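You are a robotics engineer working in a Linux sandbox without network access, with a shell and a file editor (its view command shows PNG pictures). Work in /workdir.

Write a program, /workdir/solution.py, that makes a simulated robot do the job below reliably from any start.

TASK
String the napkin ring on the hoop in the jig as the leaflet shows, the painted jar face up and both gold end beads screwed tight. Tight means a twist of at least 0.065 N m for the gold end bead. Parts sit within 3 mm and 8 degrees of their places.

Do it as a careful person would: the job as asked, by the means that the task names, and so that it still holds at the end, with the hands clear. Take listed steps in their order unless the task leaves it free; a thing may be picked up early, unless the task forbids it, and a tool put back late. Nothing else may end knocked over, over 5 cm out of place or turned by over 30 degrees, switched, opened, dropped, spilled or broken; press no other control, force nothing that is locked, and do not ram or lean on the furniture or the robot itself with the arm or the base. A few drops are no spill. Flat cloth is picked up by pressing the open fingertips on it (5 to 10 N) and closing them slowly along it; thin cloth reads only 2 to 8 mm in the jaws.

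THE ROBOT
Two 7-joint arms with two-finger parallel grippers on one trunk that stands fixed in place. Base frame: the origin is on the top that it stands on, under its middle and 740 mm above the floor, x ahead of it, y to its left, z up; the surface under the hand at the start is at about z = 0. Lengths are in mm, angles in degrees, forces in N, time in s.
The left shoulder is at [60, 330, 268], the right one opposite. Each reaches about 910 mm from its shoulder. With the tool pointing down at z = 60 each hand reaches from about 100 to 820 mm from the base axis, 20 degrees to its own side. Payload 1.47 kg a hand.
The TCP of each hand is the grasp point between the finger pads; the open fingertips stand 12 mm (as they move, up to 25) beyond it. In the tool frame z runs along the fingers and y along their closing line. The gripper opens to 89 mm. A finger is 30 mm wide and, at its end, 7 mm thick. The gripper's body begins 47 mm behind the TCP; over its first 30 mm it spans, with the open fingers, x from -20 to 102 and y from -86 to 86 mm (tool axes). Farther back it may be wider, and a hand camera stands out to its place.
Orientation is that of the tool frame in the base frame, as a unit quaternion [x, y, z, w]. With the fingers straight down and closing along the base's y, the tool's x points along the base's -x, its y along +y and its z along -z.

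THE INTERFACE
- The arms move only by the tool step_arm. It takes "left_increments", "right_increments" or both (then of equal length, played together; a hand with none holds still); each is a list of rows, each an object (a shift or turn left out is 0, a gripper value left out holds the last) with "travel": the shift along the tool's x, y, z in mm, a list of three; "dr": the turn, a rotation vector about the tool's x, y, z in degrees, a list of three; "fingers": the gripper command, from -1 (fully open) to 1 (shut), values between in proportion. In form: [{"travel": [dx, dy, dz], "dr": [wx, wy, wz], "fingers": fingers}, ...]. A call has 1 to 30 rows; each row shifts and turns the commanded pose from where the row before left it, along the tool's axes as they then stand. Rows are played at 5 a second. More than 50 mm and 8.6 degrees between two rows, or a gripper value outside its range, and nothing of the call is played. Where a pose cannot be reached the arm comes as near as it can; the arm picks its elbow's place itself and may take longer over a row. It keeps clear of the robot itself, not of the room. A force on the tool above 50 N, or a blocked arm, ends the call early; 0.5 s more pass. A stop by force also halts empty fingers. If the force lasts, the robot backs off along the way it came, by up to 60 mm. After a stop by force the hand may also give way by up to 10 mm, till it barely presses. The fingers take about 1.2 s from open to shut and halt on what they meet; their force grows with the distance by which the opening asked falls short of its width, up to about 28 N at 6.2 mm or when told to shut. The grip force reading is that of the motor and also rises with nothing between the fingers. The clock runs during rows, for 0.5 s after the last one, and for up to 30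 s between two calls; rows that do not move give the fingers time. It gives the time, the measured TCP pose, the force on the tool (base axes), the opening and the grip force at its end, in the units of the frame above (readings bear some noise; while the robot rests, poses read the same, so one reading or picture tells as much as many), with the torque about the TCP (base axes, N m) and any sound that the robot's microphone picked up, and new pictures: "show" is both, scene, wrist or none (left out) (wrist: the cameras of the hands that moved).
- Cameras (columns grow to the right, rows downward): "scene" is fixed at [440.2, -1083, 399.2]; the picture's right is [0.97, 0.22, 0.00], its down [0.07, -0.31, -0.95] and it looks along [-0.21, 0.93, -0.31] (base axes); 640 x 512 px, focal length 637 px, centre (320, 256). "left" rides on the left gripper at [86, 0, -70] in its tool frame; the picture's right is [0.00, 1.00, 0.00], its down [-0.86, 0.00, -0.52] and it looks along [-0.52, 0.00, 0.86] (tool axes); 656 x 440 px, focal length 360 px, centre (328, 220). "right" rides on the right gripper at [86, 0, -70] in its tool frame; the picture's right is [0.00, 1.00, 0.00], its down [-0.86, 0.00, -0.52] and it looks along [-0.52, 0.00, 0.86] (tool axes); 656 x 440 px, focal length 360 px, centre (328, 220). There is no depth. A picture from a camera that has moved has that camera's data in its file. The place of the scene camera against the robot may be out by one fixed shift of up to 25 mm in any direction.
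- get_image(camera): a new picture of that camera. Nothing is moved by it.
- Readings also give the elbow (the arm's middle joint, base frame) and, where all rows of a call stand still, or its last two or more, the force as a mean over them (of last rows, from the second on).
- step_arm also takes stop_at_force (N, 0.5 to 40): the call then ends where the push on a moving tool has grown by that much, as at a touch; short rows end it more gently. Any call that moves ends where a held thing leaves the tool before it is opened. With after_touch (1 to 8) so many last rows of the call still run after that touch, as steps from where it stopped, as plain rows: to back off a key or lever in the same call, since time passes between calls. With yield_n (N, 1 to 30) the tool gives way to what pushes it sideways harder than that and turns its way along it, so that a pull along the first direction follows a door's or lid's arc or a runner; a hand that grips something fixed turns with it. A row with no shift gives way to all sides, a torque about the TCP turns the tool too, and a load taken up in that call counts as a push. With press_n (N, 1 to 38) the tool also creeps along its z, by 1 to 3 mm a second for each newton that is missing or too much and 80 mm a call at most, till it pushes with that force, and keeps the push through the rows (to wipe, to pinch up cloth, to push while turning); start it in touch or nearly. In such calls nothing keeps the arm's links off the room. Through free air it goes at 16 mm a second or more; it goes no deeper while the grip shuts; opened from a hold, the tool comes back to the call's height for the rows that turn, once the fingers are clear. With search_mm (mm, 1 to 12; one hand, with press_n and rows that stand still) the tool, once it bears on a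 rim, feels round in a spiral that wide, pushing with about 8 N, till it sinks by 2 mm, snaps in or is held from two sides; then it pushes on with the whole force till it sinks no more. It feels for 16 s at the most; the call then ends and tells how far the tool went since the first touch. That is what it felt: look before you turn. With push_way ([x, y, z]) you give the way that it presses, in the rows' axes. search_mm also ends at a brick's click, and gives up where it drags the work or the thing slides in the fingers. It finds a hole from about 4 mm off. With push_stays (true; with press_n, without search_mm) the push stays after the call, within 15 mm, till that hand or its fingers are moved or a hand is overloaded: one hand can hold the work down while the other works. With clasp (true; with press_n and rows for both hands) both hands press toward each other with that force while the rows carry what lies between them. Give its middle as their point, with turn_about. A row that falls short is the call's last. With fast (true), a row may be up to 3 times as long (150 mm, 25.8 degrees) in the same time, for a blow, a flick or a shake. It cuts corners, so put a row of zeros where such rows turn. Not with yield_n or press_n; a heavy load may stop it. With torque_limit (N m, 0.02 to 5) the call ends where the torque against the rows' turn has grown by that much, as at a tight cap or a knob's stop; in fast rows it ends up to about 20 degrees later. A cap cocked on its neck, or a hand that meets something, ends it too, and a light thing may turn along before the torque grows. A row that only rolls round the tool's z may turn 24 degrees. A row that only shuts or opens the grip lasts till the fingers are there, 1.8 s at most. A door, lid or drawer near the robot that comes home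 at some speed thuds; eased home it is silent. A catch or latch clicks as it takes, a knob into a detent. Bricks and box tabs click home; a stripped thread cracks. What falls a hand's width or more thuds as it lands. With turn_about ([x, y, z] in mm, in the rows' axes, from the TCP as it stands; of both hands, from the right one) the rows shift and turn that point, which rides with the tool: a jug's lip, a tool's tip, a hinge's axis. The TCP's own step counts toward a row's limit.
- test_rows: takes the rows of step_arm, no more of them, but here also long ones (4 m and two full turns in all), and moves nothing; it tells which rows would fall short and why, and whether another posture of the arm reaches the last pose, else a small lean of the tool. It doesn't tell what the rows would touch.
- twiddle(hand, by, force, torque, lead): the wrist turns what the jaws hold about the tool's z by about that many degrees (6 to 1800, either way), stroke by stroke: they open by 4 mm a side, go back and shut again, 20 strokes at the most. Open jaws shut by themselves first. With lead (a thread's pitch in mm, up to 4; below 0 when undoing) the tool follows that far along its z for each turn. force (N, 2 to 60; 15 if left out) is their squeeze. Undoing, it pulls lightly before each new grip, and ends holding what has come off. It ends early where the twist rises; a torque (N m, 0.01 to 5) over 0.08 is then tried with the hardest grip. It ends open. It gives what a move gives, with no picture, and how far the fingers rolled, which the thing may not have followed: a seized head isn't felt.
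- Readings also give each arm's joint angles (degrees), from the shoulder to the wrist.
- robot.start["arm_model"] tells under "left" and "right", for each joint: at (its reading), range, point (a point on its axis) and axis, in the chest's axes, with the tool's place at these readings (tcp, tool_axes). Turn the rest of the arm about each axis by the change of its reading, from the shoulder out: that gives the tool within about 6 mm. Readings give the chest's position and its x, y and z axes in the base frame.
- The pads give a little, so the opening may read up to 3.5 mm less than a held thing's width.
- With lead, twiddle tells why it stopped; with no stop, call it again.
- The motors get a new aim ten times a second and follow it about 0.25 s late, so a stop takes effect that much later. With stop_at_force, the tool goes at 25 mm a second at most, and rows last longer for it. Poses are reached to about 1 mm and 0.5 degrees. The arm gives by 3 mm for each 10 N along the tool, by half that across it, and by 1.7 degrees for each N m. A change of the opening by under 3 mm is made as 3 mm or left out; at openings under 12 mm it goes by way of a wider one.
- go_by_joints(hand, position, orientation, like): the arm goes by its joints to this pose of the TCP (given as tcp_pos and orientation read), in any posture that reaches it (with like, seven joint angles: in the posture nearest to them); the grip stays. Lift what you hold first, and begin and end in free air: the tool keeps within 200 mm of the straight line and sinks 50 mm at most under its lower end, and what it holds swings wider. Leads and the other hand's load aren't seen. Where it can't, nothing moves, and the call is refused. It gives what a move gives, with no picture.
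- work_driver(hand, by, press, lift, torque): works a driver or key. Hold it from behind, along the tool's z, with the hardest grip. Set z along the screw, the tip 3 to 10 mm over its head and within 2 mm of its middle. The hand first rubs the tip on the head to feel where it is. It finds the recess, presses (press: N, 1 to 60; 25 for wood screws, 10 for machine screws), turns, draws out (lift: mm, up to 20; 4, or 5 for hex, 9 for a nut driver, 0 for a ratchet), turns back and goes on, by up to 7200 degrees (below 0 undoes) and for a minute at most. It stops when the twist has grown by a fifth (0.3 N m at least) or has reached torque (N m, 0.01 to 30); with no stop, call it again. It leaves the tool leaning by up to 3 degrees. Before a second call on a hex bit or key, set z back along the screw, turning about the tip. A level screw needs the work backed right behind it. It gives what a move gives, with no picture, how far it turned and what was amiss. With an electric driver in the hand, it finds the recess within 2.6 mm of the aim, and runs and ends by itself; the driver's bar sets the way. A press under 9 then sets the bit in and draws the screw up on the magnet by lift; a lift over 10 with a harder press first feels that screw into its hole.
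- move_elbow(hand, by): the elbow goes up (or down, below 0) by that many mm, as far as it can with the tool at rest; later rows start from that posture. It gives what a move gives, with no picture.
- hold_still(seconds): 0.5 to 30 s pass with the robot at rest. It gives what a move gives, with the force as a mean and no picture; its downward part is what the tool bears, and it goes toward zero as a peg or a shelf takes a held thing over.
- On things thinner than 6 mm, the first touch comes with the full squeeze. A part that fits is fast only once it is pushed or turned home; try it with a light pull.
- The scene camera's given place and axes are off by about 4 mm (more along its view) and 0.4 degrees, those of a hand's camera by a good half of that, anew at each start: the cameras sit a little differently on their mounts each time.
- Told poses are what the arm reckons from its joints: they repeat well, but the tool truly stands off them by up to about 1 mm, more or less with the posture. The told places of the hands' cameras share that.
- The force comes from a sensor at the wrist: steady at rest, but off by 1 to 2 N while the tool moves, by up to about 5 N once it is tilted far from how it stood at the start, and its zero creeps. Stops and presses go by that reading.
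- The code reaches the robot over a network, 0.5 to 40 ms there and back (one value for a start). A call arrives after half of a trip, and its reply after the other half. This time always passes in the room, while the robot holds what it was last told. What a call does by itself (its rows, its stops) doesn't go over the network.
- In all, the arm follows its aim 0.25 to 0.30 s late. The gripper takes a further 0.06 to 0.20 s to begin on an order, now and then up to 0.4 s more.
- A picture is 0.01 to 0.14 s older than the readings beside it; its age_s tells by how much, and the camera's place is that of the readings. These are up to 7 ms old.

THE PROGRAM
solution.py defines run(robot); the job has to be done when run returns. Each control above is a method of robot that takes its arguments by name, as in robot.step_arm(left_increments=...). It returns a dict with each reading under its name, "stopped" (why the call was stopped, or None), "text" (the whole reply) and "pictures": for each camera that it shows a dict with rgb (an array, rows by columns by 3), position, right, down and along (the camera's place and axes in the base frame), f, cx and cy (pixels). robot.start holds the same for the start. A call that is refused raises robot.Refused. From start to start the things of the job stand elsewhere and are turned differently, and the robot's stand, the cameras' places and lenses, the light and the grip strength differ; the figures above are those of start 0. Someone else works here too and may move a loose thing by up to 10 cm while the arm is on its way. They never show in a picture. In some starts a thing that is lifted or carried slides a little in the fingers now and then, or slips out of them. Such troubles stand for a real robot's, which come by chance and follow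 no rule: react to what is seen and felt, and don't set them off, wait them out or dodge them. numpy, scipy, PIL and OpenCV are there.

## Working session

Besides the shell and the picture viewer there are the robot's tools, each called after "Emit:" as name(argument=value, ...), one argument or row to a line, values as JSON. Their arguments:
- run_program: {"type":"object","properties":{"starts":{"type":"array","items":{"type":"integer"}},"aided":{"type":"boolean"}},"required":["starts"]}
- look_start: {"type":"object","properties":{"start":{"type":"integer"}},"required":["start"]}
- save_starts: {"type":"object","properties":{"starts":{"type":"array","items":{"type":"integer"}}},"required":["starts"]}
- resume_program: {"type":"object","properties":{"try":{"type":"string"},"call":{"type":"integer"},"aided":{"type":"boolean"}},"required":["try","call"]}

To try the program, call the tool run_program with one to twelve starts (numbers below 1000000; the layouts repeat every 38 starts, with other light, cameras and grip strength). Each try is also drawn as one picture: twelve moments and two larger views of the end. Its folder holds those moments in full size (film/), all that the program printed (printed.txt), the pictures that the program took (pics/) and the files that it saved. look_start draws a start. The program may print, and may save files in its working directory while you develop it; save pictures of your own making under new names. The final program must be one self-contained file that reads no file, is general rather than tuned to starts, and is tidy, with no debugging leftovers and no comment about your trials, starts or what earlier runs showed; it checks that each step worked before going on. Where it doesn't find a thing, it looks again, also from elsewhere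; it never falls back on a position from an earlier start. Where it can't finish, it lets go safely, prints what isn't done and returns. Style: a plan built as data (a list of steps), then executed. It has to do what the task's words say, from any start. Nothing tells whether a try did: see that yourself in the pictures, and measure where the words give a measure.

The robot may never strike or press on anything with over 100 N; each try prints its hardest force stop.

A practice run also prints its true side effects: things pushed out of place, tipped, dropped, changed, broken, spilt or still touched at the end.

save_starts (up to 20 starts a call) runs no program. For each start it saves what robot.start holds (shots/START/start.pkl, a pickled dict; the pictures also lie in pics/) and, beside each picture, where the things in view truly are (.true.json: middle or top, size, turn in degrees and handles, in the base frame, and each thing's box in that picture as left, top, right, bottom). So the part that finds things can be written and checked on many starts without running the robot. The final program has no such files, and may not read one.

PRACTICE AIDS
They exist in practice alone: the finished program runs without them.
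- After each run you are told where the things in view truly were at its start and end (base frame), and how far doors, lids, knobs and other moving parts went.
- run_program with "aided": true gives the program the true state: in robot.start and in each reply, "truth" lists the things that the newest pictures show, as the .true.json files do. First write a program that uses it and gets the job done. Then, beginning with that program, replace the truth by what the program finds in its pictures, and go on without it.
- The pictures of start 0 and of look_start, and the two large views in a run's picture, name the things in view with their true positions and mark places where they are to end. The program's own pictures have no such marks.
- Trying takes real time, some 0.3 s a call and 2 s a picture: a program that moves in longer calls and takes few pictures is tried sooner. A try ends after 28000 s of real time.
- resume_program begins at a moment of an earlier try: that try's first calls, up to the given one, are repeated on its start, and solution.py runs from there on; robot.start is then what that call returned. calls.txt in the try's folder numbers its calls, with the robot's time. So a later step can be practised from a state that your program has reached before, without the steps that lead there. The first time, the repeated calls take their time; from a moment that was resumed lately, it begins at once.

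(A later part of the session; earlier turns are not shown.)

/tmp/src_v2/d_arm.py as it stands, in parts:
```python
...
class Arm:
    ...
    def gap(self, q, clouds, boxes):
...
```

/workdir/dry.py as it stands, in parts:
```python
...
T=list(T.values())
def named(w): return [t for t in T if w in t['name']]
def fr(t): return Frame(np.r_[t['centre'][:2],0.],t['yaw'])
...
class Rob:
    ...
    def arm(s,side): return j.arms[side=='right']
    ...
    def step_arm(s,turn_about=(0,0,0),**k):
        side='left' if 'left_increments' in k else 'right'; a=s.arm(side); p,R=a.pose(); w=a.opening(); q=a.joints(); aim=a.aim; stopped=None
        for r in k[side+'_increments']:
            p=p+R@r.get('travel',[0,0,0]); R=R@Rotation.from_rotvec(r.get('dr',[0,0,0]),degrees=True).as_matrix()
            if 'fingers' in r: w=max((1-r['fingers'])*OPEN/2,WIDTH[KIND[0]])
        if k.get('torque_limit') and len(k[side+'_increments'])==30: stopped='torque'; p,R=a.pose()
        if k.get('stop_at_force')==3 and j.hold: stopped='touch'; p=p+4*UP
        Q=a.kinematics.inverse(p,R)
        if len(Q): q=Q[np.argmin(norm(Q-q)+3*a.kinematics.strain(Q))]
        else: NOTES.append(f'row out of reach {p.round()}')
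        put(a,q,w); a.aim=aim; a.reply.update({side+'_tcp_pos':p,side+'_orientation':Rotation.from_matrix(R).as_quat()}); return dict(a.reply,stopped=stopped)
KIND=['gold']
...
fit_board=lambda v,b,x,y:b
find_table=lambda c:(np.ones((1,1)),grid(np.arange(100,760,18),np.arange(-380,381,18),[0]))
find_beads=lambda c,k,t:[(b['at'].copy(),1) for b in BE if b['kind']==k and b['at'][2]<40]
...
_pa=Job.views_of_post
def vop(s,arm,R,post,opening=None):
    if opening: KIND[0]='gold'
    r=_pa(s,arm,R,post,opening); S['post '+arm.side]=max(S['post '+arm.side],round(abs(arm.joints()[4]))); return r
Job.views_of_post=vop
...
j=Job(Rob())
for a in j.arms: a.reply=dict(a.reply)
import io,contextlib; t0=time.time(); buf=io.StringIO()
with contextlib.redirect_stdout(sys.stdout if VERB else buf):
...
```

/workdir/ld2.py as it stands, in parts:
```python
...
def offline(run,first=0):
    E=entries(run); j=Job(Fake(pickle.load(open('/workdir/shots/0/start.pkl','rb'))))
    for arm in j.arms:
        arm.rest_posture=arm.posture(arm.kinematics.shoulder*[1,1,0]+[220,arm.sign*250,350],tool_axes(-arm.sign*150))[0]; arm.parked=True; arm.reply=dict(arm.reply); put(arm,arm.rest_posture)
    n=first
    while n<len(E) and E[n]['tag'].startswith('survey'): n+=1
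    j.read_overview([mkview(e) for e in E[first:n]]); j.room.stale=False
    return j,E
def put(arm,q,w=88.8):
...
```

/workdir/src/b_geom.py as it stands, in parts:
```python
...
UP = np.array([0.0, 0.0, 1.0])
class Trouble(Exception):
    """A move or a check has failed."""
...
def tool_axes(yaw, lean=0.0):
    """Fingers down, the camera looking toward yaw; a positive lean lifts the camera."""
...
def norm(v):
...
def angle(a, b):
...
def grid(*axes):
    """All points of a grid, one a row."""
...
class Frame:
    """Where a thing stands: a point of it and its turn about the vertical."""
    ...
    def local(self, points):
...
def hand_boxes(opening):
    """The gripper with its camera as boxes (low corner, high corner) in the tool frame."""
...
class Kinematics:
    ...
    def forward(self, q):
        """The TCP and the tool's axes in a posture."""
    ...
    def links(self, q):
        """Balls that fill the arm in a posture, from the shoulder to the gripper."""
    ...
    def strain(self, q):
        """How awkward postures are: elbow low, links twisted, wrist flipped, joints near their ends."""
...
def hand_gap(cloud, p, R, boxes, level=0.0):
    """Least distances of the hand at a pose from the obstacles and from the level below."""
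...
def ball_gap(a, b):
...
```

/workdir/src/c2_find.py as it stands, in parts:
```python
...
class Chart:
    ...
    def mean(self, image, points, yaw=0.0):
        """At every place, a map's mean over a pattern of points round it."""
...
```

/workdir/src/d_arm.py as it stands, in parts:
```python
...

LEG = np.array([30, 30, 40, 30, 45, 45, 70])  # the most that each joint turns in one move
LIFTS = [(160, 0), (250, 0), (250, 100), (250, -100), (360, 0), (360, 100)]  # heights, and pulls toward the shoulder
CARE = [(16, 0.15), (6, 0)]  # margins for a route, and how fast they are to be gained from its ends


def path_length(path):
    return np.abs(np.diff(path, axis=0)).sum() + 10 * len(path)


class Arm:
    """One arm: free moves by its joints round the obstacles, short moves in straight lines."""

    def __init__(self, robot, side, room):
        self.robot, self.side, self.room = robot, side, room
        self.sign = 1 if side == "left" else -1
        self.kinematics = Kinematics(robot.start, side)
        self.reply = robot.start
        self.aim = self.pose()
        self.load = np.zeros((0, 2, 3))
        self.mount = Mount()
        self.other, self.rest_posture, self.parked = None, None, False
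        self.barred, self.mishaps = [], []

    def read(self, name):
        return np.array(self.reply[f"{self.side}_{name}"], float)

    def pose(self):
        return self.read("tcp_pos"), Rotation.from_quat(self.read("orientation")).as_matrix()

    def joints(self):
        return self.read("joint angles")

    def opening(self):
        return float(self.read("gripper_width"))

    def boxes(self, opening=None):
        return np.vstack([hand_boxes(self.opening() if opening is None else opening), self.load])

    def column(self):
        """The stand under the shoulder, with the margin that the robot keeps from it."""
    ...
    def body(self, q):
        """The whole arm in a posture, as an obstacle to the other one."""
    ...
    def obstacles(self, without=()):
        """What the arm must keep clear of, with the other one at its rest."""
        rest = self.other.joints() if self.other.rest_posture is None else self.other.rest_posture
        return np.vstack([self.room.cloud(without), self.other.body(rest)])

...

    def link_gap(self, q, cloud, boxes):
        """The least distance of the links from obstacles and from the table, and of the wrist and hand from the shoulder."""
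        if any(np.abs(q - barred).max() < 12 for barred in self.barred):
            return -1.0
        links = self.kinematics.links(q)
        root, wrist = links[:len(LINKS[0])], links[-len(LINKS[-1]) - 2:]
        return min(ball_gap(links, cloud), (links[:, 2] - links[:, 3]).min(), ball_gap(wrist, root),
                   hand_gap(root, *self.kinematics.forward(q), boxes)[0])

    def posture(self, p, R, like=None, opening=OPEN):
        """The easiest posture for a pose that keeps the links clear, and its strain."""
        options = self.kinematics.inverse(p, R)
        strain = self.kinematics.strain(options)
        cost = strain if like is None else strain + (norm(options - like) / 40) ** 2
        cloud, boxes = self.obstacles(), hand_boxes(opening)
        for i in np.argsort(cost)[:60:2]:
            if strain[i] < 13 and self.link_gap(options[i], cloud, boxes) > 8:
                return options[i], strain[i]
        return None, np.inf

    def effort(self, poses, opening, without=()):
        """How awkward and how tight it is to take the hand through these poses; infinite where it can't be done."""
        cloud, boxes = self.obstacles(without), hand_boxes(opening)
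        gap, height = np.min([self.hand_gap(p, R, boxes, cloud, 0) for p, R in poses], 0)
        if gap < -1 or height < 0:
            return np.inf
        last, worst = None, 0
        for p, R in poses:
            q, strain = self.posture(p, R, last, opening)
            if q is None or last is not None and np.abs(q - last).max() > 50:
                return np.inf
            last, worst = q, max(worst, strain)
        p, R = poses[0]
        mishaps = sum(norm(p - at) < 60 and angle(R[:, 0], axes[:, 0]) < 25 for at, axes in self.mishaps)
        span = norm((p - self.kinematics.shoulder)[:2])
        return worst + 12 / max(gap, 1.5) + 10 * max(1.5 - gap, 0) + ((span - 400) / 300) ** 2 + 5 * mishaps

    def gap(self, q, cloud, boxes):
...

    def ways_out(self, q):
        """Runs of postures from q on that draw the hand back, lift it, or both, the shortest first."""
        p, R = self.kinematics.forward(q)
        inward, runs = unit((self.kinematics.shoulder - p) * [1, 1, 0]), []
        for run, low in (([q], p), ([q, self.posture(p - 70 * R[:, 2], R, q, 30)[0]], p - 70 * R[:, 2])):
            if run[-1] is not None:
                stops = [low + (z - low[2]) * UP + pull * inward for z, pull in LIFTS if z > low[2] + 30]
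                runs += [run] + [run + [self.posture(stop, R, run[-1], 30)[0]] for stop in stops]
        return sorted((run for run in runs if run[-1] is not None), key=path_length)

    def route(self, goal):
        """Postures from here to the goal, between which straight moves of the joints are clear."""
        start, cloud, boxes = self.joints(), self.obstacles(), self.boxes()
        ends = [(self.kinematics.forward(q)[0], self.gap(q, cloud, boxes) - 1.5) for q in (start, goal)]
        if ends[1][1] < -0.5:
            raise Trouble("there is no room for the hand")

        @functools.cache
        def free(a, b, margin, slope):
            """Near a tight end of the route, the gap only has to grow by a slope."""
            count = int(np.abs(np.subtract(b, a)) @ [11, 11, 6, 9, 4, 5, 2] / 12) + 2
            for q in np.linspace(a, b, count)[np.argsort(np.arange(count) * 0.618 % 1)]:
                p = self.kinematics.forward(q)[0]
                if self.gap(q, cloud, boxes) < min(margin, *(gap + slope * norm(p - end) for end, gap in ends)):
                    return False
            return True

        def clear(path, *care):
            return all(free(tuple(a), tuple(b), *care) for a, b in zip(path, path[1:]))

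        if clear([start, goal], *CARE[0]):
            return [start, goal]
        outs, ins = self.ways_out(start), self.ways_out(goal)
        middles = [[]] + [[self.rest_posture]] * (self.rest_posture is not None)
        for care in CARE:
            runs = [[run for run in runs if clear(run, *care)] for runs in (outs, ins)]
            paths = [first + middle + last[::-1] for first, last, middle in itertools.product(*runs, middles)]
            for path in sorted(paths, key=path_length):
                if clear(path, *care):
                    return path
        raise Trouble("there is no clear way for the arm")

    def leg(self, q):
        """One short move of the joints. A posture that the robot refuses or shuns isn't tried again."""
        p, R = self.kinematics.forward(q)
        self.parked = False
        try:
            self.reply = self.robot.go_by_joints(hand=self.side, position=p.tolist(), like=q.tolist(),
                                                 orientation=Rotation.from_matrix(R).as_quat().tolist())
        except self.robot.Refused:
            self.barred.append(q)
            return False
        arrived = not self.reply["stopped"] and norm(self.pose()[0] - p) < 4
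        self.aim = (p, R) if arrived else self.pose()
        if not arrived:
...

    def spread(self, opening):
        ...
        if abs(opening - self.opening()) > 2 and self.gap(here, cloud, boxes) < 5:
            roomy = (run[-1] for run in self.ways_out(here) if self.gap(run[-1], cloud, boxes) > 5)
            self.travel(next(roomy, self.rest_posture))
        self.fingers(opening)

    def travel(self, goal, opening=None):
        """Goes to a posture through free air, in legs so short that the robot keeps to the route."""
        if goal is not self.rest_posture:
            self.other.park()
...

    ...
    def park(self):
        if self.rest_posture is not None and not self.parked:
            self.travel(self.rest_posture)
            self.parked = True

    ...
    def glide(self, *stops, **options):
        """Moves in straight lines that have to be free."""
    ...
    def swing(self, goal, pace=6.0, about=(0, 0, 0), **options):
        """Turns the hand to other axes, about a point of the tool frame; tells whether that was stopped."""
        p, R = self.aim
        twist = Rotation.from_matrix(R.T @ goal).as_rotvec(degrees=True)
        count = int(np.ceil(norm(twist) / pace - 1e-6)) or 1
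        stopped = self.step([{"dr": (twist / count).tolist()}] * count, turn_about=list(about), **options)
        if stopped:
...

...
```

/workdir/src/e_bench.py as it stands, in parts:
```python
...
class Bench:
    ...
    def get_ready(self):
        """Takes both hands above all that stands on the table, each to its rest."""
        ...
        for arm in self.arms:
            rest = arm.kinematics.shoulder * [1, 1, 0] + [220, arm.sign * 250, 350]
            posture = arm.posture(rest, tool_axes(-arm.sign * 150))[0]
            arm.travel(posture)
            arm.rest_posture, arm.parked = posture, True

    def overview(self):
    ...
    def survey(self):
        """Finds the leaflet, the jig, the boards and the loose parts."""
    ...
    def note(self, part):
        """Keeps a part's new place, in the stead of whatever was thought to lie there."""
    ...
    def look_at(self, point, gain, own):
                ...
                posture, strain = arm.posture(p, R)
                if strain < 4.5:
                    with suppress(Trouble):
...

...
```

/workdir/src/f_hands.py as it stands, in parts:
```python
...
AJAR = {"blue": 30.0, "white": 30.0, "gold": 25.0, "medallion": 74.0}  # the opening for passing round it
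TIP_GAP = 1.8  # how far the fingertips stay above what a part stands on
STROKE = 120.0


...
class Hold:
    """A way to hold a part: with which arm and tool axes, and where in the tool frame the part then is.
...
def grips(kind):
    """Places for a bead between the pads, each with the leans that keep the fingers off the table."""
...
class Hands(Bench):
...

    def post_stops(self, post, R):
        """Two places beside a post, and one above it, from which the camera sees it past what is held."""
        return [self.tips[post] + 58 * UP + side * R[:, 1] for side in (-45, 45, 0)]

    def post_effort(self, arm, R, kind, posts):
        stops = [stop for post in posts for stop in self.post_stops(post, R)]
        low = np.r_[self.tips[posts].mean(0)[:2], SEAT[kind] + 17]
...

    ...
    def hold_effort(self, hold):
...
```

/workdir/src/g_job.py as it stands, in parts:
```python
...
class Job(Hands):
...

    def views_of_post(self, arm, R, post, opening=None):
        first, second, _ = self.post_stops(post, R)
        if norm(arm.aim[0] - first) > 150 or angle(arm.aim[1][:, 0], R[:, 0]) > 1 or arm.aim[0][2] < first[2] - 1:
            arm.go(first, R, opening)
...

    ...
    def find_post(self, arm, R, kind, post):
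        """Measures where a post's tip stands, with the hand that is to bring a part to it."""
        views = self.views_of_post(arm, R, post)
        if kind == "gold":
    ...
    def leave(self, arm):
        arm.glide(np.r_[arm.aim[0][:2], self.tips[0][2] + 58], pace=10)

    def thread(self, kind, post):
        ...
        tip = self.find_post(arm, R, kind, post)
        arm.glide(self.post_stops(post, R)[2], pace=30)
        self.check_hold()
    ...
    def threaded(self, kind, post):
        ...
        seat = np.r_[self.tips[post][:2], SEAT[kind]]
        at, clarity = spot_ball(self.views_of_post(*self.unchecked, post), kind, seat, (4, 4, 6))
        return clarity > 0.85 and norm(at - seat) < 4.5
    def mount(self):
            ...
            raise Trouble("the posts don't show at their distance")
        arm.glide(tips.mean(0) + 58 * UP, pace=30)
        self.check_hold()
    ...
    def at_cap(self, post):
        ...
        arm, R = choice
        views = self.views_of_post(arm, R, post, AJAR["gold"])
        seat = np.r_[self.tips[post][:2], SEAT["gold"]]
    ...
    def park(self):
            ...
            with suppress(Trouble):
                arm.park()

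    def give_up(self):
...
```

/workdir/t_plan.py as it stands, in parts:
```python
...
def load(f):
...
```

```bash
cd /workdir; sed -i "s/if k.get('stop_at_force')==3 and j.hold:/if k.get('stop_at_force')==3 and j.hold and len(k[side+'_increments'])<30:/" dry.py; cat > t_i.py <<'E'
import sys; sys.argv=['x','0']
src=open('dry.py').read(); exec(src[:src.index('import io,')])
j.get_ready(); j.survey(); a=j.arms[1]; j.arms[0].park()
def why(q):
    p,R=a.kinematics.forward(q); L=a.kinematics.links(q); out={}
    for n,c in list(j.room.things.items())+[('other',a.other.body(a.other.rest_posture)),('col',a.column())]:
        n=n if isinstance(n,str) else n.kind
        out[n+'/h']=min(out.get(n+'/h',99),hand_gap(c,p,R,a.boxes())[0])
        if n!='col': out[n+'/l']=min(out.get(n+'/l',99),ball_gap(L,c))
    out['level']=hand_gap(c,p,R,a.boxes(),20)[1]; out['self']=a.link_gap(q,np.array([[9e3,0,0,1]]),a.boxes())
    n=min(out,key=out.get); return f'{n} {out[n]:.0f}'
for s,g in (([-20,9,-4,133,8,36,111],[79,42,19,109,-83,85,150]),([69,49,-1,71,17,93,24],[94,15,-7,133,-43,30,-75])):
    for q in (np.array(s,float),np.array(g,float)):
        put(a,q); print('END',q,why(q))
        for run in a.ways_out(q):
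            w=min((why(x) for u,v in zip(run,run[1:]) for x in np.linspace(u,v,20)),key=lambda t:float(t.split()[-1]),default='')
            print('   ',len(run),a.kinematics.forward(run[-1])[0].round(),run[-1].round(),w,'| to rest',min((why(x) for x in np.linspace(run[-1],a.rest_posture,40)),key=lambda t:float(t.split()[-1])))
import timeit; cloud=a.obstacles(); B=a.boxes(); print(len(cloud),timeit.timeit(lambda:a.gap(q,cloud,B),number=200)*5,'ms', timeit.timeit(lambda:a.posture(*a.kinematics.forward(q)),number=50)*20,'ms')
print(named('leaflet'))
E
python t_i.py
```

```text
END [-20.   9.  -4. 133.   8.  36. 111.] trunk/h 40
    1 [ 480. -506.   83.] [-20.   9.  -4. 133.   8.  36. 111.]  | to rest trunk/h 40
    2 [ 572. -545.  250.] [-17.  14.  -8.  96.   6.  68. 114.] trunk/h 40 | to rest trunk/h 40
    2 [ 388. -467.  250.] [-26. -25.   1. 138.   5.  65. 114.] trunk/h 40 | to rest trunk/h 40
    2 [ 480. -506.  250.] [-34.  -5.   9. 120.   6.  63. 114.] trunk/h 40 | to rest trunk/h 40
    2 [ 388. -467.  360.] [-21. -26.  -4. 120.   3.  83. 117.] trunk/h 40 | to rest trunk/h 40
    2 [ 480. -506.  360.] [-13.  -6. -11. 103.   3.  81. 117.] trunk/h 40 | to rest trunk/h 40
    2 [ 480. -506.  160.] [-70.   1.  46. 129.   5.  49. 114.] trunk/h 40 | to rest trunk/h 40
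    2 [ 475. -509.  153.] [ 42.   2. -67. 130.   8.  48. 111.] trunk/h 40 | to rest trunk/h 40
    3 [ 475. -509.  250.] [ 25.  -9. -48. 120.  -3.  63. 120.] trunk/h 40 | to rest trunk/h 40
    3 [ 475. -509.  360.] [ 32. -12. -51. 103.  -5.  81. 123.] trunk/h 40 | to rest trunk/h 40
    3 [ 567. -548.  250.] [ 16.  19. -48.  97.  19.  70. 105.] trunk/h 40 | to rest trunk/h 40
    3 [ 383. -471.  250.] [ 11. -31. -32. 138. -13.  66. 129.] trunk/h 40 | to rest trunk/h 40
    3 [ 383. -471.  360.] [ 12. -31. -28. 121. -10.  84. 129.] trunk/h 40 | to rest trunk/h 40
END [ 79.  42.  19. 109. -83.  85. 150.] level 12
    1 [227. 176.  55.] [ 79.  42.  19. 109. -83.  85. 150.]  | to rest leaflet/h -14
    2 [227. 176. 160.] [ 98.  26.  -3. 113. -71.  78. 138.] other/h -5 | to rest other/l -20
    2 [161. 176.  80.] [154.  62. -60. 113. -21.  51. 120.] level -75 | to rest trunk/l -62
    3 [161. 176. 160.] [163.  64. -74. 115. -11.  52. 105.] level -75 | to rest trunk/l -61
    3 [161. 176. 250.] [169.  71. -88. 114.   1.  56.  87.] level -75 | to rest trunk/l -60
    3 [130.  81. 250.] [155.  56. -66.  98. 159. -66. -72.] level -75 | to rest trunk/l -63
END [69. 49. -1. 71. 17. 93. 24.] other/h 34
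    1 [188. 185.  77.] [69. 49. -1. 71. 17. 93. 24.]  | to rest leaflet/h -14
    2 [188. 185. 160.] [ 68.  44.  -0.  66.  17. 103.  27.] other/h -2 | to rest leaflet/h -14
    2 [220. 212. 133.] [ 66.  58.  -0.  46.  16. 109.  27.] other/h 33 | to rest leaflet/h -14
    2 [188. 185. 250.] [ 69.  44.  -4.  51.  20. 117.  30.] other/h -29 | to rest other/h -19
    2 [164.  88. 360.] [ 68.  20.  -3.  71.  18. 122.  30.] other/h -14 | to rest other/h 25
    2 [164.  88. 250.] [ 62.  19.   6.  91.  15. 103.  27.] other/h 4 | to rest other/h 28
    3 [196. 114. 360.] [ 65.  30.  -2.  55.  18. 127.  30.] other/h -4 | to rest other/h 34
    3 [196. 114. 250.] [ 68.  27.  -4.  79.  16. 108.  24.] other/h 2 | to rest other/h 26
END [ 94.  15.  -7. 133. -43.  30. -75.] level 17
    1 [129. 139.  54.] [ 94.  15.  -7. 133. -43.  30. -75.]  | to rest leaflet/h 2
    2 [129. 139. 160.] [ 69.   2.  21. 131. -33.  45. -87.] other/h 16 | to rest other/h 12
    2 [114.  40. 250.] [ 95. -25.  -1. 141. -27.  60. -93.] trunk/h 3 | to rest trunk/h 3
    2 [129. 139. 250.] [ 82.  -6.   9. 123. -26.  57. -96.] other/h -20 | to rest other/h -19
    2 [129. 139. 360.] [  93.   -8.   -1.  108.  -24.   74. -102.] other/h -53 | to rest other/h -18
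    2 [114.  40. 360.] [ 98. -27.  -2. 125. -24.  77. -99.] other/h -0 | to rest trunk/h 28
    2 [102. 130. 119.] [ 30.  11.  63. 133. -48.  46. -72.] trunk/l 10 | to rest trunk/l 10
    3 [102. 130. 160.] [  5.   8.  90. 131. -41.  50. -78.] trunk/l 10 | to rest trunk/l 11
    3 [102. 130. 360.] [  54.  -12.   37.  110.  -16.   73. -105.] other/h -43 | to rest other/h -12
    3 [102. 130. 250.] [ 84.  -7.  10. 125. -25.  58. -93.] other/h -1 | to rest other/h -7
    3 [ 88.  31. 250.] [  68.  -30.   27.  143.  -11.   58. -102.] trunk/h -23 | to rest trunk/h -23
    3 [ 88.  31. 360.] [  68.  -32.   24.  126.  -10.   75. -108.] trunk/l -3 | to rest trunk/h 2
3303 1.2934830700032762 ms 2.2868863999610767 ms
[{'name': 'napkin ring leaflet', 'centre': [578.0, -86.0, 133.0], 'size': [420.0, 193.0, 265.0], 'yaw': -53.0, 'tilt': 0, 'foot_top_z': [0.0, 265.0], 'box': [463, 156, 656, 427]}]
```

```bash
cd /workdir; python - <<'E'
s=open('src/d_arm.py').read()
a=s.index("LEG = np.array"); b=s.index("class Arm:")
s=s[:a]+'''LEG = np.array([30, 30, 40, 30, 45, 45, 70])  # the most that each joint turns in one move
SWEEP = np.array([11, 11, 6, 9, 4, 5, 2])  # about how far a degree of each joint moves the arm
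CARE = [(20, 0.15), (8, 0.03)]  # margins for a route, and how fast they are to be gained from a tight end


def find_route(start, goal, spare, somewhere):
    """Postures from start to goal with spare(q) > 0 all along the straight moves between them, or None.
    Two trees of ways grow from the ends, toward each other and toward postures drawn by somewhere()."""
    def advance(a, b):
        """The share of the way from a to b that is free."""
        length, done, step = np.abs(b - a) @ SWEEP, 0, 8
        while done < length:
            room = spare(a + (b - a) * min((done + step) / length, 1))
            if room < 0:
                return done / length
            done, step = done + step, 8 + min(room, 25)
        return 1

    def grow(tree, target):
        way = min(tree, key=lambda way: np.abs(way[-1] - target) @ SWEEP)
        share = advance(way[-1], target)
        if share > 0:
            tree.append(way + [target if share == 1 else way[-1] + 0.75 * share * (target - way[-1])])
        return share

    trees = [[start]], [[goal]]
    for turns in range(160):
        first, second = trees[turns % 2], trees[1 - turns % 2]
        if (turns == 0 or grow(first, somewhere()) > 0) and grow(second, first[-1][-1]) == 1:
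            rest, route = trees[0][-1][1:] + trees[1][-1][-2::-1], [start]
            while rest:
                index = next((i for i in range(len(rest) - 1, 0, -1) if advance(route[-1], rest[i]) == 1), 0)
                route, rest = route + [rest[index]], rest[index + 1:]
            return route
    return None


'''+s[b:]
a=s.index("    def ways_out("); b=s.index("    def leg(")
s=s[:a]+'''    def route(self, goal):
        """Postures from here to the goal, between which straight moves of the joints are clear."""
        start, cloud, boxes = self.joints(), self.obstacles(), self.boxes()
        ends = [(self.kinematics.forward(q)[0], self.gap(q, cloud, boxes) - 1.5) for q in (start, goal)]
        if ends[1][1] < -0.5:
            raise Trouble("there is no room for the hand")

        def spare(q, margin, slope):
            p = self.kinematics.forward(q)[0]
            return self.gap(q, cloud, boxes) - min(margin, *(gap + slope * norm(p - end) for end, gap in ends))

        def somewhere():
            between = start + self.chance.choice([0, 1, self.chance.random()]) * (goal - start)
            drawn = between + self.chance.random() * (TUCKED - between) * [0, 1, 1, 1, 1, 1, 0]
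            return np.clip(drawn + self.chance.normal(0, 0.5 * LEG), *(self.kinematics.range + [6, -6]).T)

        for margin, slope in CARE:
            route = find_route(start, goal, functools.partial(spare, margin=margin, slope=slope), somewhere)
            if route:
                return route
        raise Trouble("there is no clear way for the arm")

'''+s[b:]
s=s.replace('''            roomy = (run[-1] for run in self.ways_out(here) if self.gap(run[-1], cloud, boxes) > 5)
            self.travel(next(roomy, self.rest_posture))
''','''            p, R = self.aim
            drawn = (self.posture(p + way, R, here)[0] for way in (-70 * R[:, 2], 80 * UP, 160 * UP))
            self.travel(next((q for q in drawn if q is not None and self.gap(q, cloud, boxes) > 5), self.rest_posture))
''')
s=s.replace("        self.barred, self.mishaps = [], []\n","        self.barred, self.mishaps, self.chance = [], [], np.random.default_rng(0)\n")
s=s.replace("CARE = [(20","TUCKED = np.array([0, -30, 0, 125, 0, 85, 0])  # a posture with the hand high and drawn in\nCARE = [(20")
s=s.replace("for i in np.argsort(cost)[:60:2]:","for i in np.argsort(cost)[:40]:")
open('src/d_arm.py','w').write(s)
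E
python dry.py 0 v
```

```text
  take gold [ 496.  -490.     6.4] right y39/l-5 False eff 0.8
  take blue [ 209. -228.    8.] right y-15/l0 True eff 8.6
  take blue [186.  23.   8.] right y-135/l0 True eff 2.2
  take white [ 50. -98.   8.] left y90/l0 True eff 1.2
  take white [ 434. -195.    8.] right y-90/l0 True eff 0.8
  take medallion [ 436. -409.   24.] right y115/l0 True eff 0.8
  take gold [298.  142.    5.4] right y-180/l0 True eff 0.5
  take gold [ 383.  -301.     5.4] right y-180/l0 True eff 0.7
0 ok 36s via0=32 route_s=27 legs=248 flip=5 pics=92 via1=27 via2=7 takes=8 worst=9 via3=5 post right=11 post left=1   
```

```bash
cd /workdir; python - <<'E'
def sub(f,*pairs):
    s=open('src/'+f).read()
    for a,b in pairs:
        assert s.count(a)>=1,(f,a)
        s=s.replace(a,b)
    open('src/'+f,'w').write(s)
sub('d_arm.py',('''        if any(np.abs(q - barred).max() < 12 for barred in self.barred):
            return -1.0
''',''),
('''    def link_gap(self''','''    def is_barred(self, q):
        """Whether a posture is close to one that the robot has refused."""
        return any(np.abs(q - barred).max() < min(12, 0.7 * np.abs(self.joints() - barred).max() + 0.1)
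                   for barred in self.barred)

    def link_gap(self'''),
("if strain[i] < 13 and self.link_gap","if strain[i] < 13 and not self.is_barred(options[i]) and self.link_gap"),
('''            return self.gap(q, cloud, boxes) - min(margin, *(gap + slope * norm(p - end) for end, gap in ends))
''','''            needed = min(margin, *(gap + slope * norm(p - end) for end, gap in ends))
            return -1 if self.is_barred(q) else self.gap(q, cloud, boxes) - needed
'''))
E
seq 0 37 | timeout 570 xargs -P2 -I{} sh -c 'python dry.py {} > /tmp/dry_{}.txt 2>&1'; cat /tmp/dry_?.txt /tmp/dry_??.txt | sed 's/via[0-9]=[0-9]* //g; s/ pics=[0-9]*//' | cut -c1-200
```

```text
0 ok 37s route_s=28 legs=248 flip=5 takes=8 worst=9 post right=11 post left=1   
1 ok 23s route_s=15 legs=211 takes=8 worst=3 post left=13   
2 ok 20s route_s=13 legs=188 takes=7 worst=2 post right=5   
3 ok 30s route_s=20 legs=258 takes=10 worst=3 post left=4   
4 ok 23s route_s=16 legs=244 takes=8 worst=6 post right=3 post left=8   [8 beads]
5 FAIL set the gold end beads out clear of the hoop 118s route_s=102 legs=822 {'no gold part is to be seen': 12}  [7 beads]
6 ok 28s route_s=20 legs=300 flip=1 takes=9 worst=3 post left=1 post right=8   
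Traceback (most recent call last):
  File "/workdir/dry.py", line 99, in <module>
    left=list(itertools.dropwhile(lambda step:carry_out(j,step),PLAN))
  File "/workdir/dry.py", line 99, in <lambda>
    left=list(itertools.dropwhile(lambda step:carry_out(j,step),PLAN))
                                              ~~~~~~~~~^^^^^^^^
  File "<string>", line 1692, in carry_out
  File "<string>", line 1092, in survey
  File "<string>", line 1104, in read_overview
  File "/workdir/dry.py", line 55, in <lambda>
    find_jig=lambda c:(fr(named('hoop')[0]),2)
                          ~~~~~~~~~~~~~^^^
IndexError: list index out of range
8 ok 23s route_s=17 legs=261 takes=8 worst=3 post left=13 post right=5   
9 ok 35s route_s=23 legs=231 takes=8 worst=2 post right=5 post left=6   
10 FAIL set the gold end beads out clear of the hoop 292s route_s=270 legs=856 noway=22 {'no gold part is to be seen': 12}  [7 beads]
12 ok 32s route_s=23 legs=253 takes=9 worst=2 post left=4   [6 beads]
13 FAIL thread a blue bead on the second post 24s route_s=16 legs=383 takes=1 worst=1 {'no blue part is to be seen': 12}  [7 beads]
14 ok 22s route_s=15 legs=261 takes=9 worst=2 post right=5   
15 ok 29s route_s=20 legs=265 takes=10 worst=4 post left=4   
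Traceback (most recent call last):
  File "/workdir/dry.py", line 49, in <module>
    MED=[np.array(named('jar')[0]['centre'])+2*UP,named('jar')[0]['yaw']]
                  ~~~~~~~~~~~~^^^
IndexError: list index out of range
```

```bash
cd /workdir; pkill -f dry.py; python - <<'E'
s=open('dry.py').read()
s=s.replace("def named(w)","""for r in glob.glob('runs/02*_start*/log.pkl'):
    if int(r.split('start')[1].split('/')[0])%38==N:
        D={}
        for e in pickle.load(open(r,'rb'))[:12]:
            for t in e['truth'] or []: D[(t['name'],tuple(t['centre']))]=t
        if len(D)>len(T): T=list(D.values())
        break
if not all(any(w in t['name'] for t in T) for w in ('hoop','jar','leaflet')): print(N,'incomplete'); sys.exit()
for k,z in (('blue',8),('white',8),('gold',6)):
    while sum(t['name'].startswith(k) for t in T)<2:
        C=np.array([t['centre'] for t in T]); G=grid(np.arange(250,600,30),np.arange(-400,401,30),[z]); L=[t for t in T if 'leaflet' in t['name']][0]
        G=G[(np.abs(Frame(np.array(L['centre']),L['yaw']).local(G)[:,:2])>[290,170]).any(1)]
        T.append(dict(name=k+' bead',centre=G[np.argmax(np.minimum(norm(G[:,None]-C).min(1),130))].tolist(),yaw=0,tilt=0))
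def named(w)""")
open('dry.py','w').write(s)
E
rm /tmp/dry_*; (echo 5 10 13 11; seq 16 37) | tr ' ' '\n' | xargs -P2 -I{} sh -c 'timeout 200 python dry.py {} > /tmp/dry_{}.txt 2>&1 || echo {} timeout >> /tmp/dry_{}.txt' ; cat /tmp/dry_?.txt /tmp/dry_??.txt | sed 's/via[0-9]=[0-9]* //g; s/ pics=[0-9]*//' | cut -c1-200
```

```text
5 ok 20s route_s=14 legs=221 takes=7 worst=7 post left=5 post right=7   
10 ok 30s route_s=20 legs=258 takes=9 worst=7 post right=14 post left=4   
11 timeout
13 ok 23s route_s=17 legs=193 flip=6 takes=7 worst=9 post right=8   
16 incomplete
17 ok 26s route_s=17 legs=233 takes=8 worst=5 post left=3 post right=5   
18 ok 28s route_s=21 legs=306 takes=10 worst=25 post right=11   
19 ok 20s route_s=13 legs=200 takes=8 worst=9 post right=9   
20 ok 21s route_s=14 legs=257 takes=9 worst=2 post left=1 post right=8   
21 ok 23s route_s=15 legs=240 takes=9 worst=2 post left=2 post right=1   
22 ok 17s route_s=12 legs=205 takes=7 worst=5 post right=8 post left=10   [8 beads]
23 ok 22s route_s=14 legs=223 takes=9 worst=3 post left=1 post right=5   
24 ok 60s route_s=45 legs=311 flip=3 takes=9 worst=10 post left=5 post right=8   [7 beads]
25 timeout
26 ok 36s route_s=27 legs=266 flip=1 takes=8 worst=1 post left=1 post right=9   
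27 ok 40s route_s=27 legs=284 flip=1 takes=10 worst=2 post left=10 post right=11   
28 ok 24s route_s=15 legs=214 takes=8 worst=2 post right=5   
29 ok 43s route_s=34 legs=226 flip=1 noway=3 takes=9 worst=3 post left=4   
30 ok 36s route_s=25 legs=283 flip=5 takes=9 worst=12 post right=20 post left=5   
31 ok 29s route_s=20 legs=291 takes=10 worst=3 post left=4 post right=6   
32 ok 24s route_s=18 legs=222 flip=3 takes=7 worst=9 post left=1 post right=9   [7 beads]
33 ok 47s route_s=38 legs=296 flip=4 takes=8 worst=9 noway=3 post right=22 post left=1   
34 ok 31s route_s=21 legs=260 takes=8 worst=3 post left=9 post right=19   
35 ok 38s route_s=29 legs=244 flip=5 takes=8 worst=10 post left=5 noway=1 post right=19   
36 ok 22s route_s=15 legs=230 flip=3 takes=7 worst=9 post right=20 post left=9   
37 ok 40s route_s=30 legs=263 flip=4 takes=10 worst=11 noway=1 post right=20 post left=1 {'there is no clear way for the arm': 1}  
```

```bash
cd /workdir; python tab.py 11 25 18 | cut -c1-420; (timeout 100 python -u dry.py 11 v | cut -c1-220 | head -14) & (timeout 100 python -u dry.py 25 v > /tmp/d25.txt; cut -c1-220 /tmp/d25.txt | head -12); wait; python -u dry.py 18 v | head -12
```

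```text
== 11 L [462.1, -20.8, 276.1] R [67.6, -730.8, 318.0] cam [ 683.7 -991.9  432.5]
  bead board 138,-160,12 y-34; blue 32,-203,8 y-57; blue 87,4,8 y-74; brass hoop 237,-279,46 y-45; gold end 249,-447,6 y87; gold end 284,-406,6 y-47 t129; jar medallion 405,-373,22 y-63; leaflet 439,-65,133 y-28; pink 152,-138,22 y-34; pink 164,-209,22 y-34; white 108,-164,16 y59 t114; white 194,-166,22 y-34
== 25 L [455.0, -84.4, 292.1] R [404.4, -447.3, 339.3] cam [ 441.1 -996.7  588.4]
  blue 124,-46,8 y-66; blue 147,-250,8 y-114; brass hoop 237,-279,46 y-45; gold end 204,-309,6 y48; gold end 440,-482,6 y19; jar medallion 339,-398,22 y-52; medallion board 318,-414,10 y-52; leaflet 490,-162,133 y-34; white 125,-204,8 y-45; white 223,-199,8 y134
== 18 L [501.4, 15.1, 309.4] R [390.8, -383.9, 289.3] cam [ 696.5 -851.9  312.7]
  blue 73,27,8 y-135 t114; blue 239,-120,8 y72 t114; brass hoop 308,-209,46 y-45; gold end 252,-192,6 y62; gold end 563,-320,6 y-128; jar medallion 470,-252,22 y-27; medallion board 458,-276,10 y-27; leaflet 575,-106,133 y-49; pink 184,-6,22 y-26; pink 206,-75,22 y-26; white 116,-31,22 y-26; white 406,-143,8 y10
  take gold [ 249.  -447.     5.4] right y165/l-12 False eff 1.4
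  noway there is no clear way for the arm right [137. 134.  56.] y100/l-24 [ 50.  13.  33. 145.  32.   1. 129.] -> [ 15. 142.  94.] y-0/l-37 [165.  39. -62. 119.  -2.  53. -72.]
  noway there is no clear way for the arm right [186. 184.  72.] y-140/l-37 [69. 49. -1. 71. 17. 93. 24.] -> [ 15. 142.  94.] y-0/l-37 [165.  39. -62. 119.  -2.  53. -72.]
  noway there is no clear way for the arm right [137. 134.  56.] y100/l-24 [ 50.  13.  33. 145.  32.   1. 129.] -> [ 15. 142.  94.] y-0/l-37 [165.  39. -62. 119.  -2.  53. -72.]
  take gold [136.  142.    5.4] right y-180/l0 False eff 0.5
  noway there is no clear way for the arm right [186. 184.  72.] y-140/l-37 [69. 49. -1. 71. 17. 93. 24.] -> [ 15. 142.  94.] y-0/l-37 [165.  39. -62. 119.  -2.  53. -72.]
  noway there is no clear way for the arm right [128. 142.  56.] y-0/l-24 [ 96.  18.  -7. 126. -34.  41. -63.] -> [ 15. 142.  94.] y-0/l-37 [165.  39. -62. 119.  -2.  53. -72.]
  noway there is no clear way for the arm right [129. 139.  56.] y20/l-24 [ 94.  15.  -7. 133. -43.  30. -75.] -> [ 15. 142.  94.] y-0/l-37 [165.  39. -62. 119.  -2.  53. -72.]
  noway there is no clear way for the arm right [186. 184.  72.] y-140/l-37 [69. 49. -1. 71. 17. 93. 24.] -> [ 15. 142.  94.] y-0/l-37 [165.  39. -62. 119.  -2.  53. -72.]
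  take gold [136.  142.    5.4] right y-180/l0 False eff 0.5
  noway there is no clear way for the arm right [186. 184.  72.] y-140/l-37 [69. 49. -1. 71. 17. 93. 24.] -> [ 15. 142.  94.] y-0/l-37 [165.  39. -62. 119.  -2.  53. -72.]
  noway there is no clear way for the arm right [128. 142.  56.] y-0/l-24 [ 96.  18.  -7. 126. -34.  41. -63.] -> [ 15. 142.  94.] y-0/l-37 [165.  39. -62. 119.  -2.  53. -72.]
  noway there is no clear way for the arm right [129. 139.  56.] y20/l-24 [ 94.  15.  -7. 133. -43.  30. -75.] -> [ 15. 142.  94.] y-0/l-37 [165.  39. -62. 119.  -2.  53. -72.]
  noway there is no clear way for the arm right [186. 184.  72.] y-140/l-37 [69. 49. -1. 71. 17. 93. 24.] -> [ 15. 142.  94.] y-0/l-37 [165.  39. -62. 119.  -2.  53. -72.]
  take gold [ 204.  -309.     5.4] right y-90/l70 False eff 5.8
  noway there is no clear way for the arm right [ 204. -363.   56.] y-90/l70 [-122.   31.   55.  154.    7.   71. -153.] -> [161.  97.  57.] y150/l70 [ 94.  46.   9.  98. -50.  99. 156.]
set the gold end beads out clear of the hoop: there is no clear way for the arm
  noway there is no clear way for the arm right [255. 124.  72.] y180/l-37 [ 51.  33.   4. 101.  29.  72.  39.] -> [129. 146.  72.] y-20/l-37 [ 86.  27.  11. 111. -41.  68. -39.]
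  take gold [190.  124.    5.4] right y-180/l0 False eff 0.4
  take gold [208.   70.    5.4] right y-180/l0 False eff 0.3
  take gold [208.   70.    5.4] right y-180/l0 False eff 0.3
  take gold [208.   70.    5.4] right y-180/l0 False eff 0.3
  take gold [208.   70.    5.4] right y-180/l0 False eff 0.3
  take gold [208.   70.    5.4] right y-180/l0 False eff 0.3
set the gold end beads out clear of the hoop: the gold bead won't stand upright
  take gold [208.   70.    5.4] right y-180/l0 False eff 0.3
  take gold [ 252.  -192.     5.4] left y15/l8 False eff 24.7
  take blue [ 239.  -120.     8.4] left y87/l-5 False eff 1.9
  take blue [406. 214.   8.] left y-180/l0 True eff 0.3
  take blue [73.  27.   8.4] right y45/l70 False eff 3.8
  take blue [172. 160.   8.] right y-165/l0 True eff 0.7
  take white [116. -31.  22.] right y165/l0 True eff 1.9
  take white [ 406. -143.    8.] right y75/l0 True eff 1.5
  take medallion [ 470. -252.   24.] right y153/l0 True eff 0.7
  take gold [ 564.  -320.     5.4] right y30/l0 True eff 1.0
  take gold [298.  124.    5.4] right y-180/l0 True eff 0.4
18 ok 26s via0=37 route_s=19 legs=306 pics=103 via1=34 takes=10 worst=25 via3=2 via2=12 post right=11   
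```

```bash
cd /workdir; python - <<'E'
def sub(f,*pairs):
    s=open(f).read()
    for a,b in pairs:
        assert s.count(a)>=1,(f,a)
        s=s.replace(a,b)
    open(f,'w').write(s)
sub('src/d_arm.py',
("TUCKED = np","REST = np.array([-110, 8, 60, 62, 0, 110, 0.0])  # a posture that leaves the other arm most room\nTUCKED = np"),
("        self.other, self.rest_posture, self.parked = None, None, False\n","        self.other, self.parked = None, False\n"),
('''        rest = self.other.joints() if self.other.rest_posture is None else self.other.rest_posture
        return np.vstack([self.room.cloud(without), self.other.body(rest)])''','''        return np.vstack([self.room.cloud(without), self.other.body(REST if self.other.ready else self.other.joints())])'''),
("self.other, self.parked = None, False","self.other, self.ready, self.parked = None, False, False"),
("self.gap(q, cloud, boxes) > 5), self.rest_posture))","self.gap(q, cloud, boxes) > 5), REST))"),
("if goal is not self.rest_posture:","if goal is not REST:"),
('''        if self.rest_posture is not None and not self.parked:
            self.travel(self.rest_posture)
            self.parked = True''','''        if not self.parked:
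            self.travel(REST)
            self.ready = self.parked = True'''),
('''        p, R = poses[0]
        mishaps = sum(norm(p - at) < 60 and angle(R[:, 0], axes[:, 0]) < 25 for at, axes in self.mishaps)
        span = norm((p - self.kinematics.shoulder)[:2])
        return worst + 12 / max(gap, 1.5) + 10 * max(1.5 - gap, 0) + ((span - 400) / 300) ** 2 + 5 * mishaps
''','''        span = norm((poses[0][0] - self.kinematics.shoulder)[:2])
        tightness = 12 / max(gap, 1.5) + 10 * max(1.5 - gap, 0)
        return worst + tightness + ((span - 400) / 300) ** 2 + 5 * self.mishaps_near(*poses[0])

    def mishaps_near(self, p, R):
        return sum(norm(p - at) < 60 and angle(R[:, 0], axes[:, 0]) < 25 for at, axes in self.mishaps)
'''))
sub('src/e_bench.py',('''            rest = arm.kinematics.shoulder * [1, 1, 0] + [220, arm.sign * 250, 350]
            posture = arm.posture(rest, tool_axes(-arm.sign * 150))[0]
            arm.travel(posture)
            arm.rest_posture, arm.parked = posture, True
''','''            arm.park()
'''),("                if strain < 4.5:","                if strain < 4.5 and not arm.mishaps_near(p, R):"))
sub('ld2.py',("arm.rest_posture=arm.posture(arm.kinematics.shoulder*[1,1,0]+[220,arm.sign*250,350],tool_axes(-arm.sign*150))[0]; arm.parked=True; arm.reply=dict(arm.reply); put(arm,arm.rest_posture)","arm.ready=arm.parked=True; arm.reply=dict(arm.reply); put(arm,REST)"))
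sub('dry.py',("np.arange(-380,381,18)","np.arange(-480,381,18)"))
E
cat > t_i.py <<'E'
import sys; sys.argv=['x',sys.argv[1]]
src=open('dry.py').read(); exec(src[:src.index('import io,')])
j.get_ready(); j.survey(); print(j.arms[1].kinematics.forward(REST)[0])
for a in j.arms:
  for kind in ('blue','gold'):
    for post in (0,1): print(a.side,kind,post,' '.join('%3.0f'%min(99,j.post_effort(a,tool_axes(y),kind,[post])) for y in range(0,360,20)))
  print(a.side,'med',['%3.0f'%j.post_effort(a,tool_axes(j.jig.yaw+y),'medallion',[0,1]) for y in (0,180)])
if N==18:
  b=[p for p in j.parts if norm(p.at-[252,-192,6])<5][0]; b.hole=-UP; j.note(b)
  for y in (15,30,45,60,210,225):
    for at,lean in ((grips('gold')[1][0],-5),(grips('gold')[1][0],8),(grips('gold')[2][0],-12)):
      R=tool_axes(y,lean); p=b.at-R@at
      g={n if isinstance(n,str) else n.kind:hand_gap(c,p,R,hand_boxes(25))[0] for n,c in j.room.things.items() if n is not b}; n=min(g,key=g.get)
      print(y,lean,n,round(g[n],1),[round(j.hold_effort(Hold(b,a,R,at)),1) for a in j.arms],end=' | ')
    print()
E
python t_i.py 11; python t_i.py 25; python t_i.py 18 | tail -6 | sed 's/np.float64//g'
```

```text
[ 322.17 -693.73  523.9 ]
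left blue 0  99  99  99  99  99  99  99  99  99  99  99   2   2  12  99  99  99  99
left blue 1  99  99  99  99  99  99  99  99  31   2  99   2   8  99  99  99  99  99
left gold 0  99  99  99  99  99  99  99  99  99  99  99   2   2  12  99  99  99  99
left gold 1  99  99  99  99  99  99  99  99  31   1  99   1   8  99  99  99  99  99
left med ['inf', 'inf']
right blue 0  99  99  99  99  99  99  99  99  99  99  99  99  99  13  99  99  99  99
right blue 1  99  99  99  99  99   8   7   7  99  99  99  99   8  99   8   8  99   8
right gold 0  99  99  99  99  99  99  99  99  99  99  99  99  99  99  99  99  99  99
right gold 1  99  99  99  99  99  99  99  99   3   4   3   4   4   6   7   6   4   4
right med ['inf', 'inf']
[ 322.27 -693.53  524.  ]
left blue 0  99  99  99  99  99  99  99  99  99  99  99   2   2  14  99  99  99  99
left blue 1  99  99  99  99  99  99  99  99  32   2  99   2  10  99  99  99  99  99
left gold 0  99  99  99  99  99  99  99  99  99  99  99   2   2  14  99  99  99  99
left gold 1  99  99  99  99  99  99  99  99  32   1  99   1  10  99  99  99  99  99
left med ['inf', 'inf']
right blue 0  99  99  99  99  99  99  99  99  99  99  99  99  99  13  99  99  99  99
right blue 1  99  99  99  99  99   8   7   7  99  99  99  99   8  99   8   8  99   8
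right gold 0  99  99  99  99  99  99  99  99  99  99  99  99  99  99  99  99  99  99
right gold 1  99  99  99  99  99  99  99  99  99   4   4   4   4   6   7   6   4   4
right med ['inf', 'inf']
15 -5 jig 2.2 [(5.8), (10.7)] | 15 8 hoop -0.1 [(23.9), (25.3)] | 15 -12 jig -6.0 [inf, inf] | 
30 -5 jig 6.8 [(2.1), (7.8)] | 30 8 hoop -1.3 [inf, inf] | 30 -12 jig -6.0 [inf, inf] | 
45 -5 jig 4.9 [(2.8), inf] | 45 8 hoop -4.6 [inf, inf] | 45 -12 jig -6.0 [inf, inf] | 
60 -5 jig -0.7 [(30.6), inf] | 60 8 hoop -9.0 [inf, inf] | 60 -12 hoop -7.1 [inf, inf] | 
210 -5 hoop -9.0 [inf, inf] | 210 8 hoop -7.2 [inf, inf] | 210 -12 hoop -9.0 [inf, inf] | 
225 -5 hoop -9.0 [inf, inf] | 225 8 hoop -7.5 [inf, inf] | 225 -12 hoop -9.0 [inf, inf] | 
```

```bash
cd /workdir; python - <<'E'
def sub(f,*pairs):
    s=open(f).read()
    for a,b in pairs:
        assert s.count(a)>=1,(f,a)
        s=s.replace(a,b)
    open(f,'w').write(s)
sub('src/f_hands.py',
('''    def post_stops(self, post, R):
        """Two places beside a post, and one above it, from which the camera sees it past what is held."""
        return [self.tips[post] + 58 * UP + side * R[:, 1] for side in (-45, 45, 0)]
''','''    def post_stops(self, arm, R, kind, post):
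        """Two places with room for the hand from which the camera sees a post past what is held."""
        cloud, boxes = arm.obstacles(["hoop"]), hand_boxes(AJAR[kind])
        pairs = [self.tips[post] + HOVER * UP + np.outer(sides, R[:, 1]) for sides in ((-45, 45), (80, 18), (-80, -18))]
        return max(pairs, key=lambda pair: min(10, *(arm.hand_gap(p, R, boxes, cloud, 0)[0] for p in pair)))
'''),
("STROKE = 120.0\n","HOVER = 58.0  # how far the TCP stays above the posts between them\nSTROKE = 120.0  # the turn of one stroke of screwing\n"),
("for stop in self.post_stops(post, R)]","for stop in self.post_stops(arm, R, kind, post)]"))
sub('src/g_job.py',
('''    def views_of_post(self, arm, R, post, opening=None):
        first, second, _ = self.post_stops(post, R)
''','''    def views_of_post(self, arm, R, kind, post):
        first, second = self.post_stops(arm, R, kind, post)
        opening = None if self.hold else AJAR[kind]
'''),
("views = self.views_of_post(arm, R, post)","views = self.views_of_post(arm, R, kind, post)"),
("self.views_of_post(*self.unchecked, post)","self.views_of_post(*self.unchecked, kind, post)"),
('self.views_of_post(arm, R, post, AJAR["gold"])','self.views_of_post(arm, R, "gold", post)'),
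("arm.glide(self.post_stops(post, R)[2], pace=30)","arm.glide(tip + HOVER * UP, pace=30)"),
("self.tips[0][2] + 58]","self.tips[0][2] + HOVER]"),("tips.mean(0) + 58 * UP","tips.mean(0) + HOVER * UP"))
sub('dry.py',('''def vop(s,arm,R,post,opening=None):
    if opening: KIND[0]='gold'
    r=_pa(s,arm,R,post,opening)''','''def vop(s,arm,R,kind,post):
    KIND[0]=kind
    r=_pa(s,arm,R,kind,post)'''))
E
python t_i.py 11; python t_i.py 25 | grep med
```

```text
[ 322.17 -693.73  523.9 ]
left blue 0   3  99  99  99   2   2   2   2   2   2   2   2   2   3   4   4   2   2
left blue 1   5  99  99  99   3   3   2   2   2   2  99   2  99   3   5   5   3   2
left gold 0  99  99  99  99  99  99  99  99  99  99   2   2   2   3   4  99  99  99
left gold 1  99  99  99  99  99  99  99  99   8   1  99   1  99   2   4  99  99  99
left med ['  2', '  1']
right blue 0  99  99  99  99  99  99  99  99  99  99  99  99  99  99  99  99  99  99
right blue 1  99  99  99  99  99   8   7   7  99  99   7  99   8  99   8   8  99  99
right gold 0  99  99  99  99  99  99  99  99  99  99  99  99  99  99  99  99  99  99
right gold 1  99  99  99  99  99  99  99  99   3   4   3   4   4   6   7   6   4   4
right med ['inf', ' 10']
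left med ['  2', '  1']
right med ['inf', ' 10']
```

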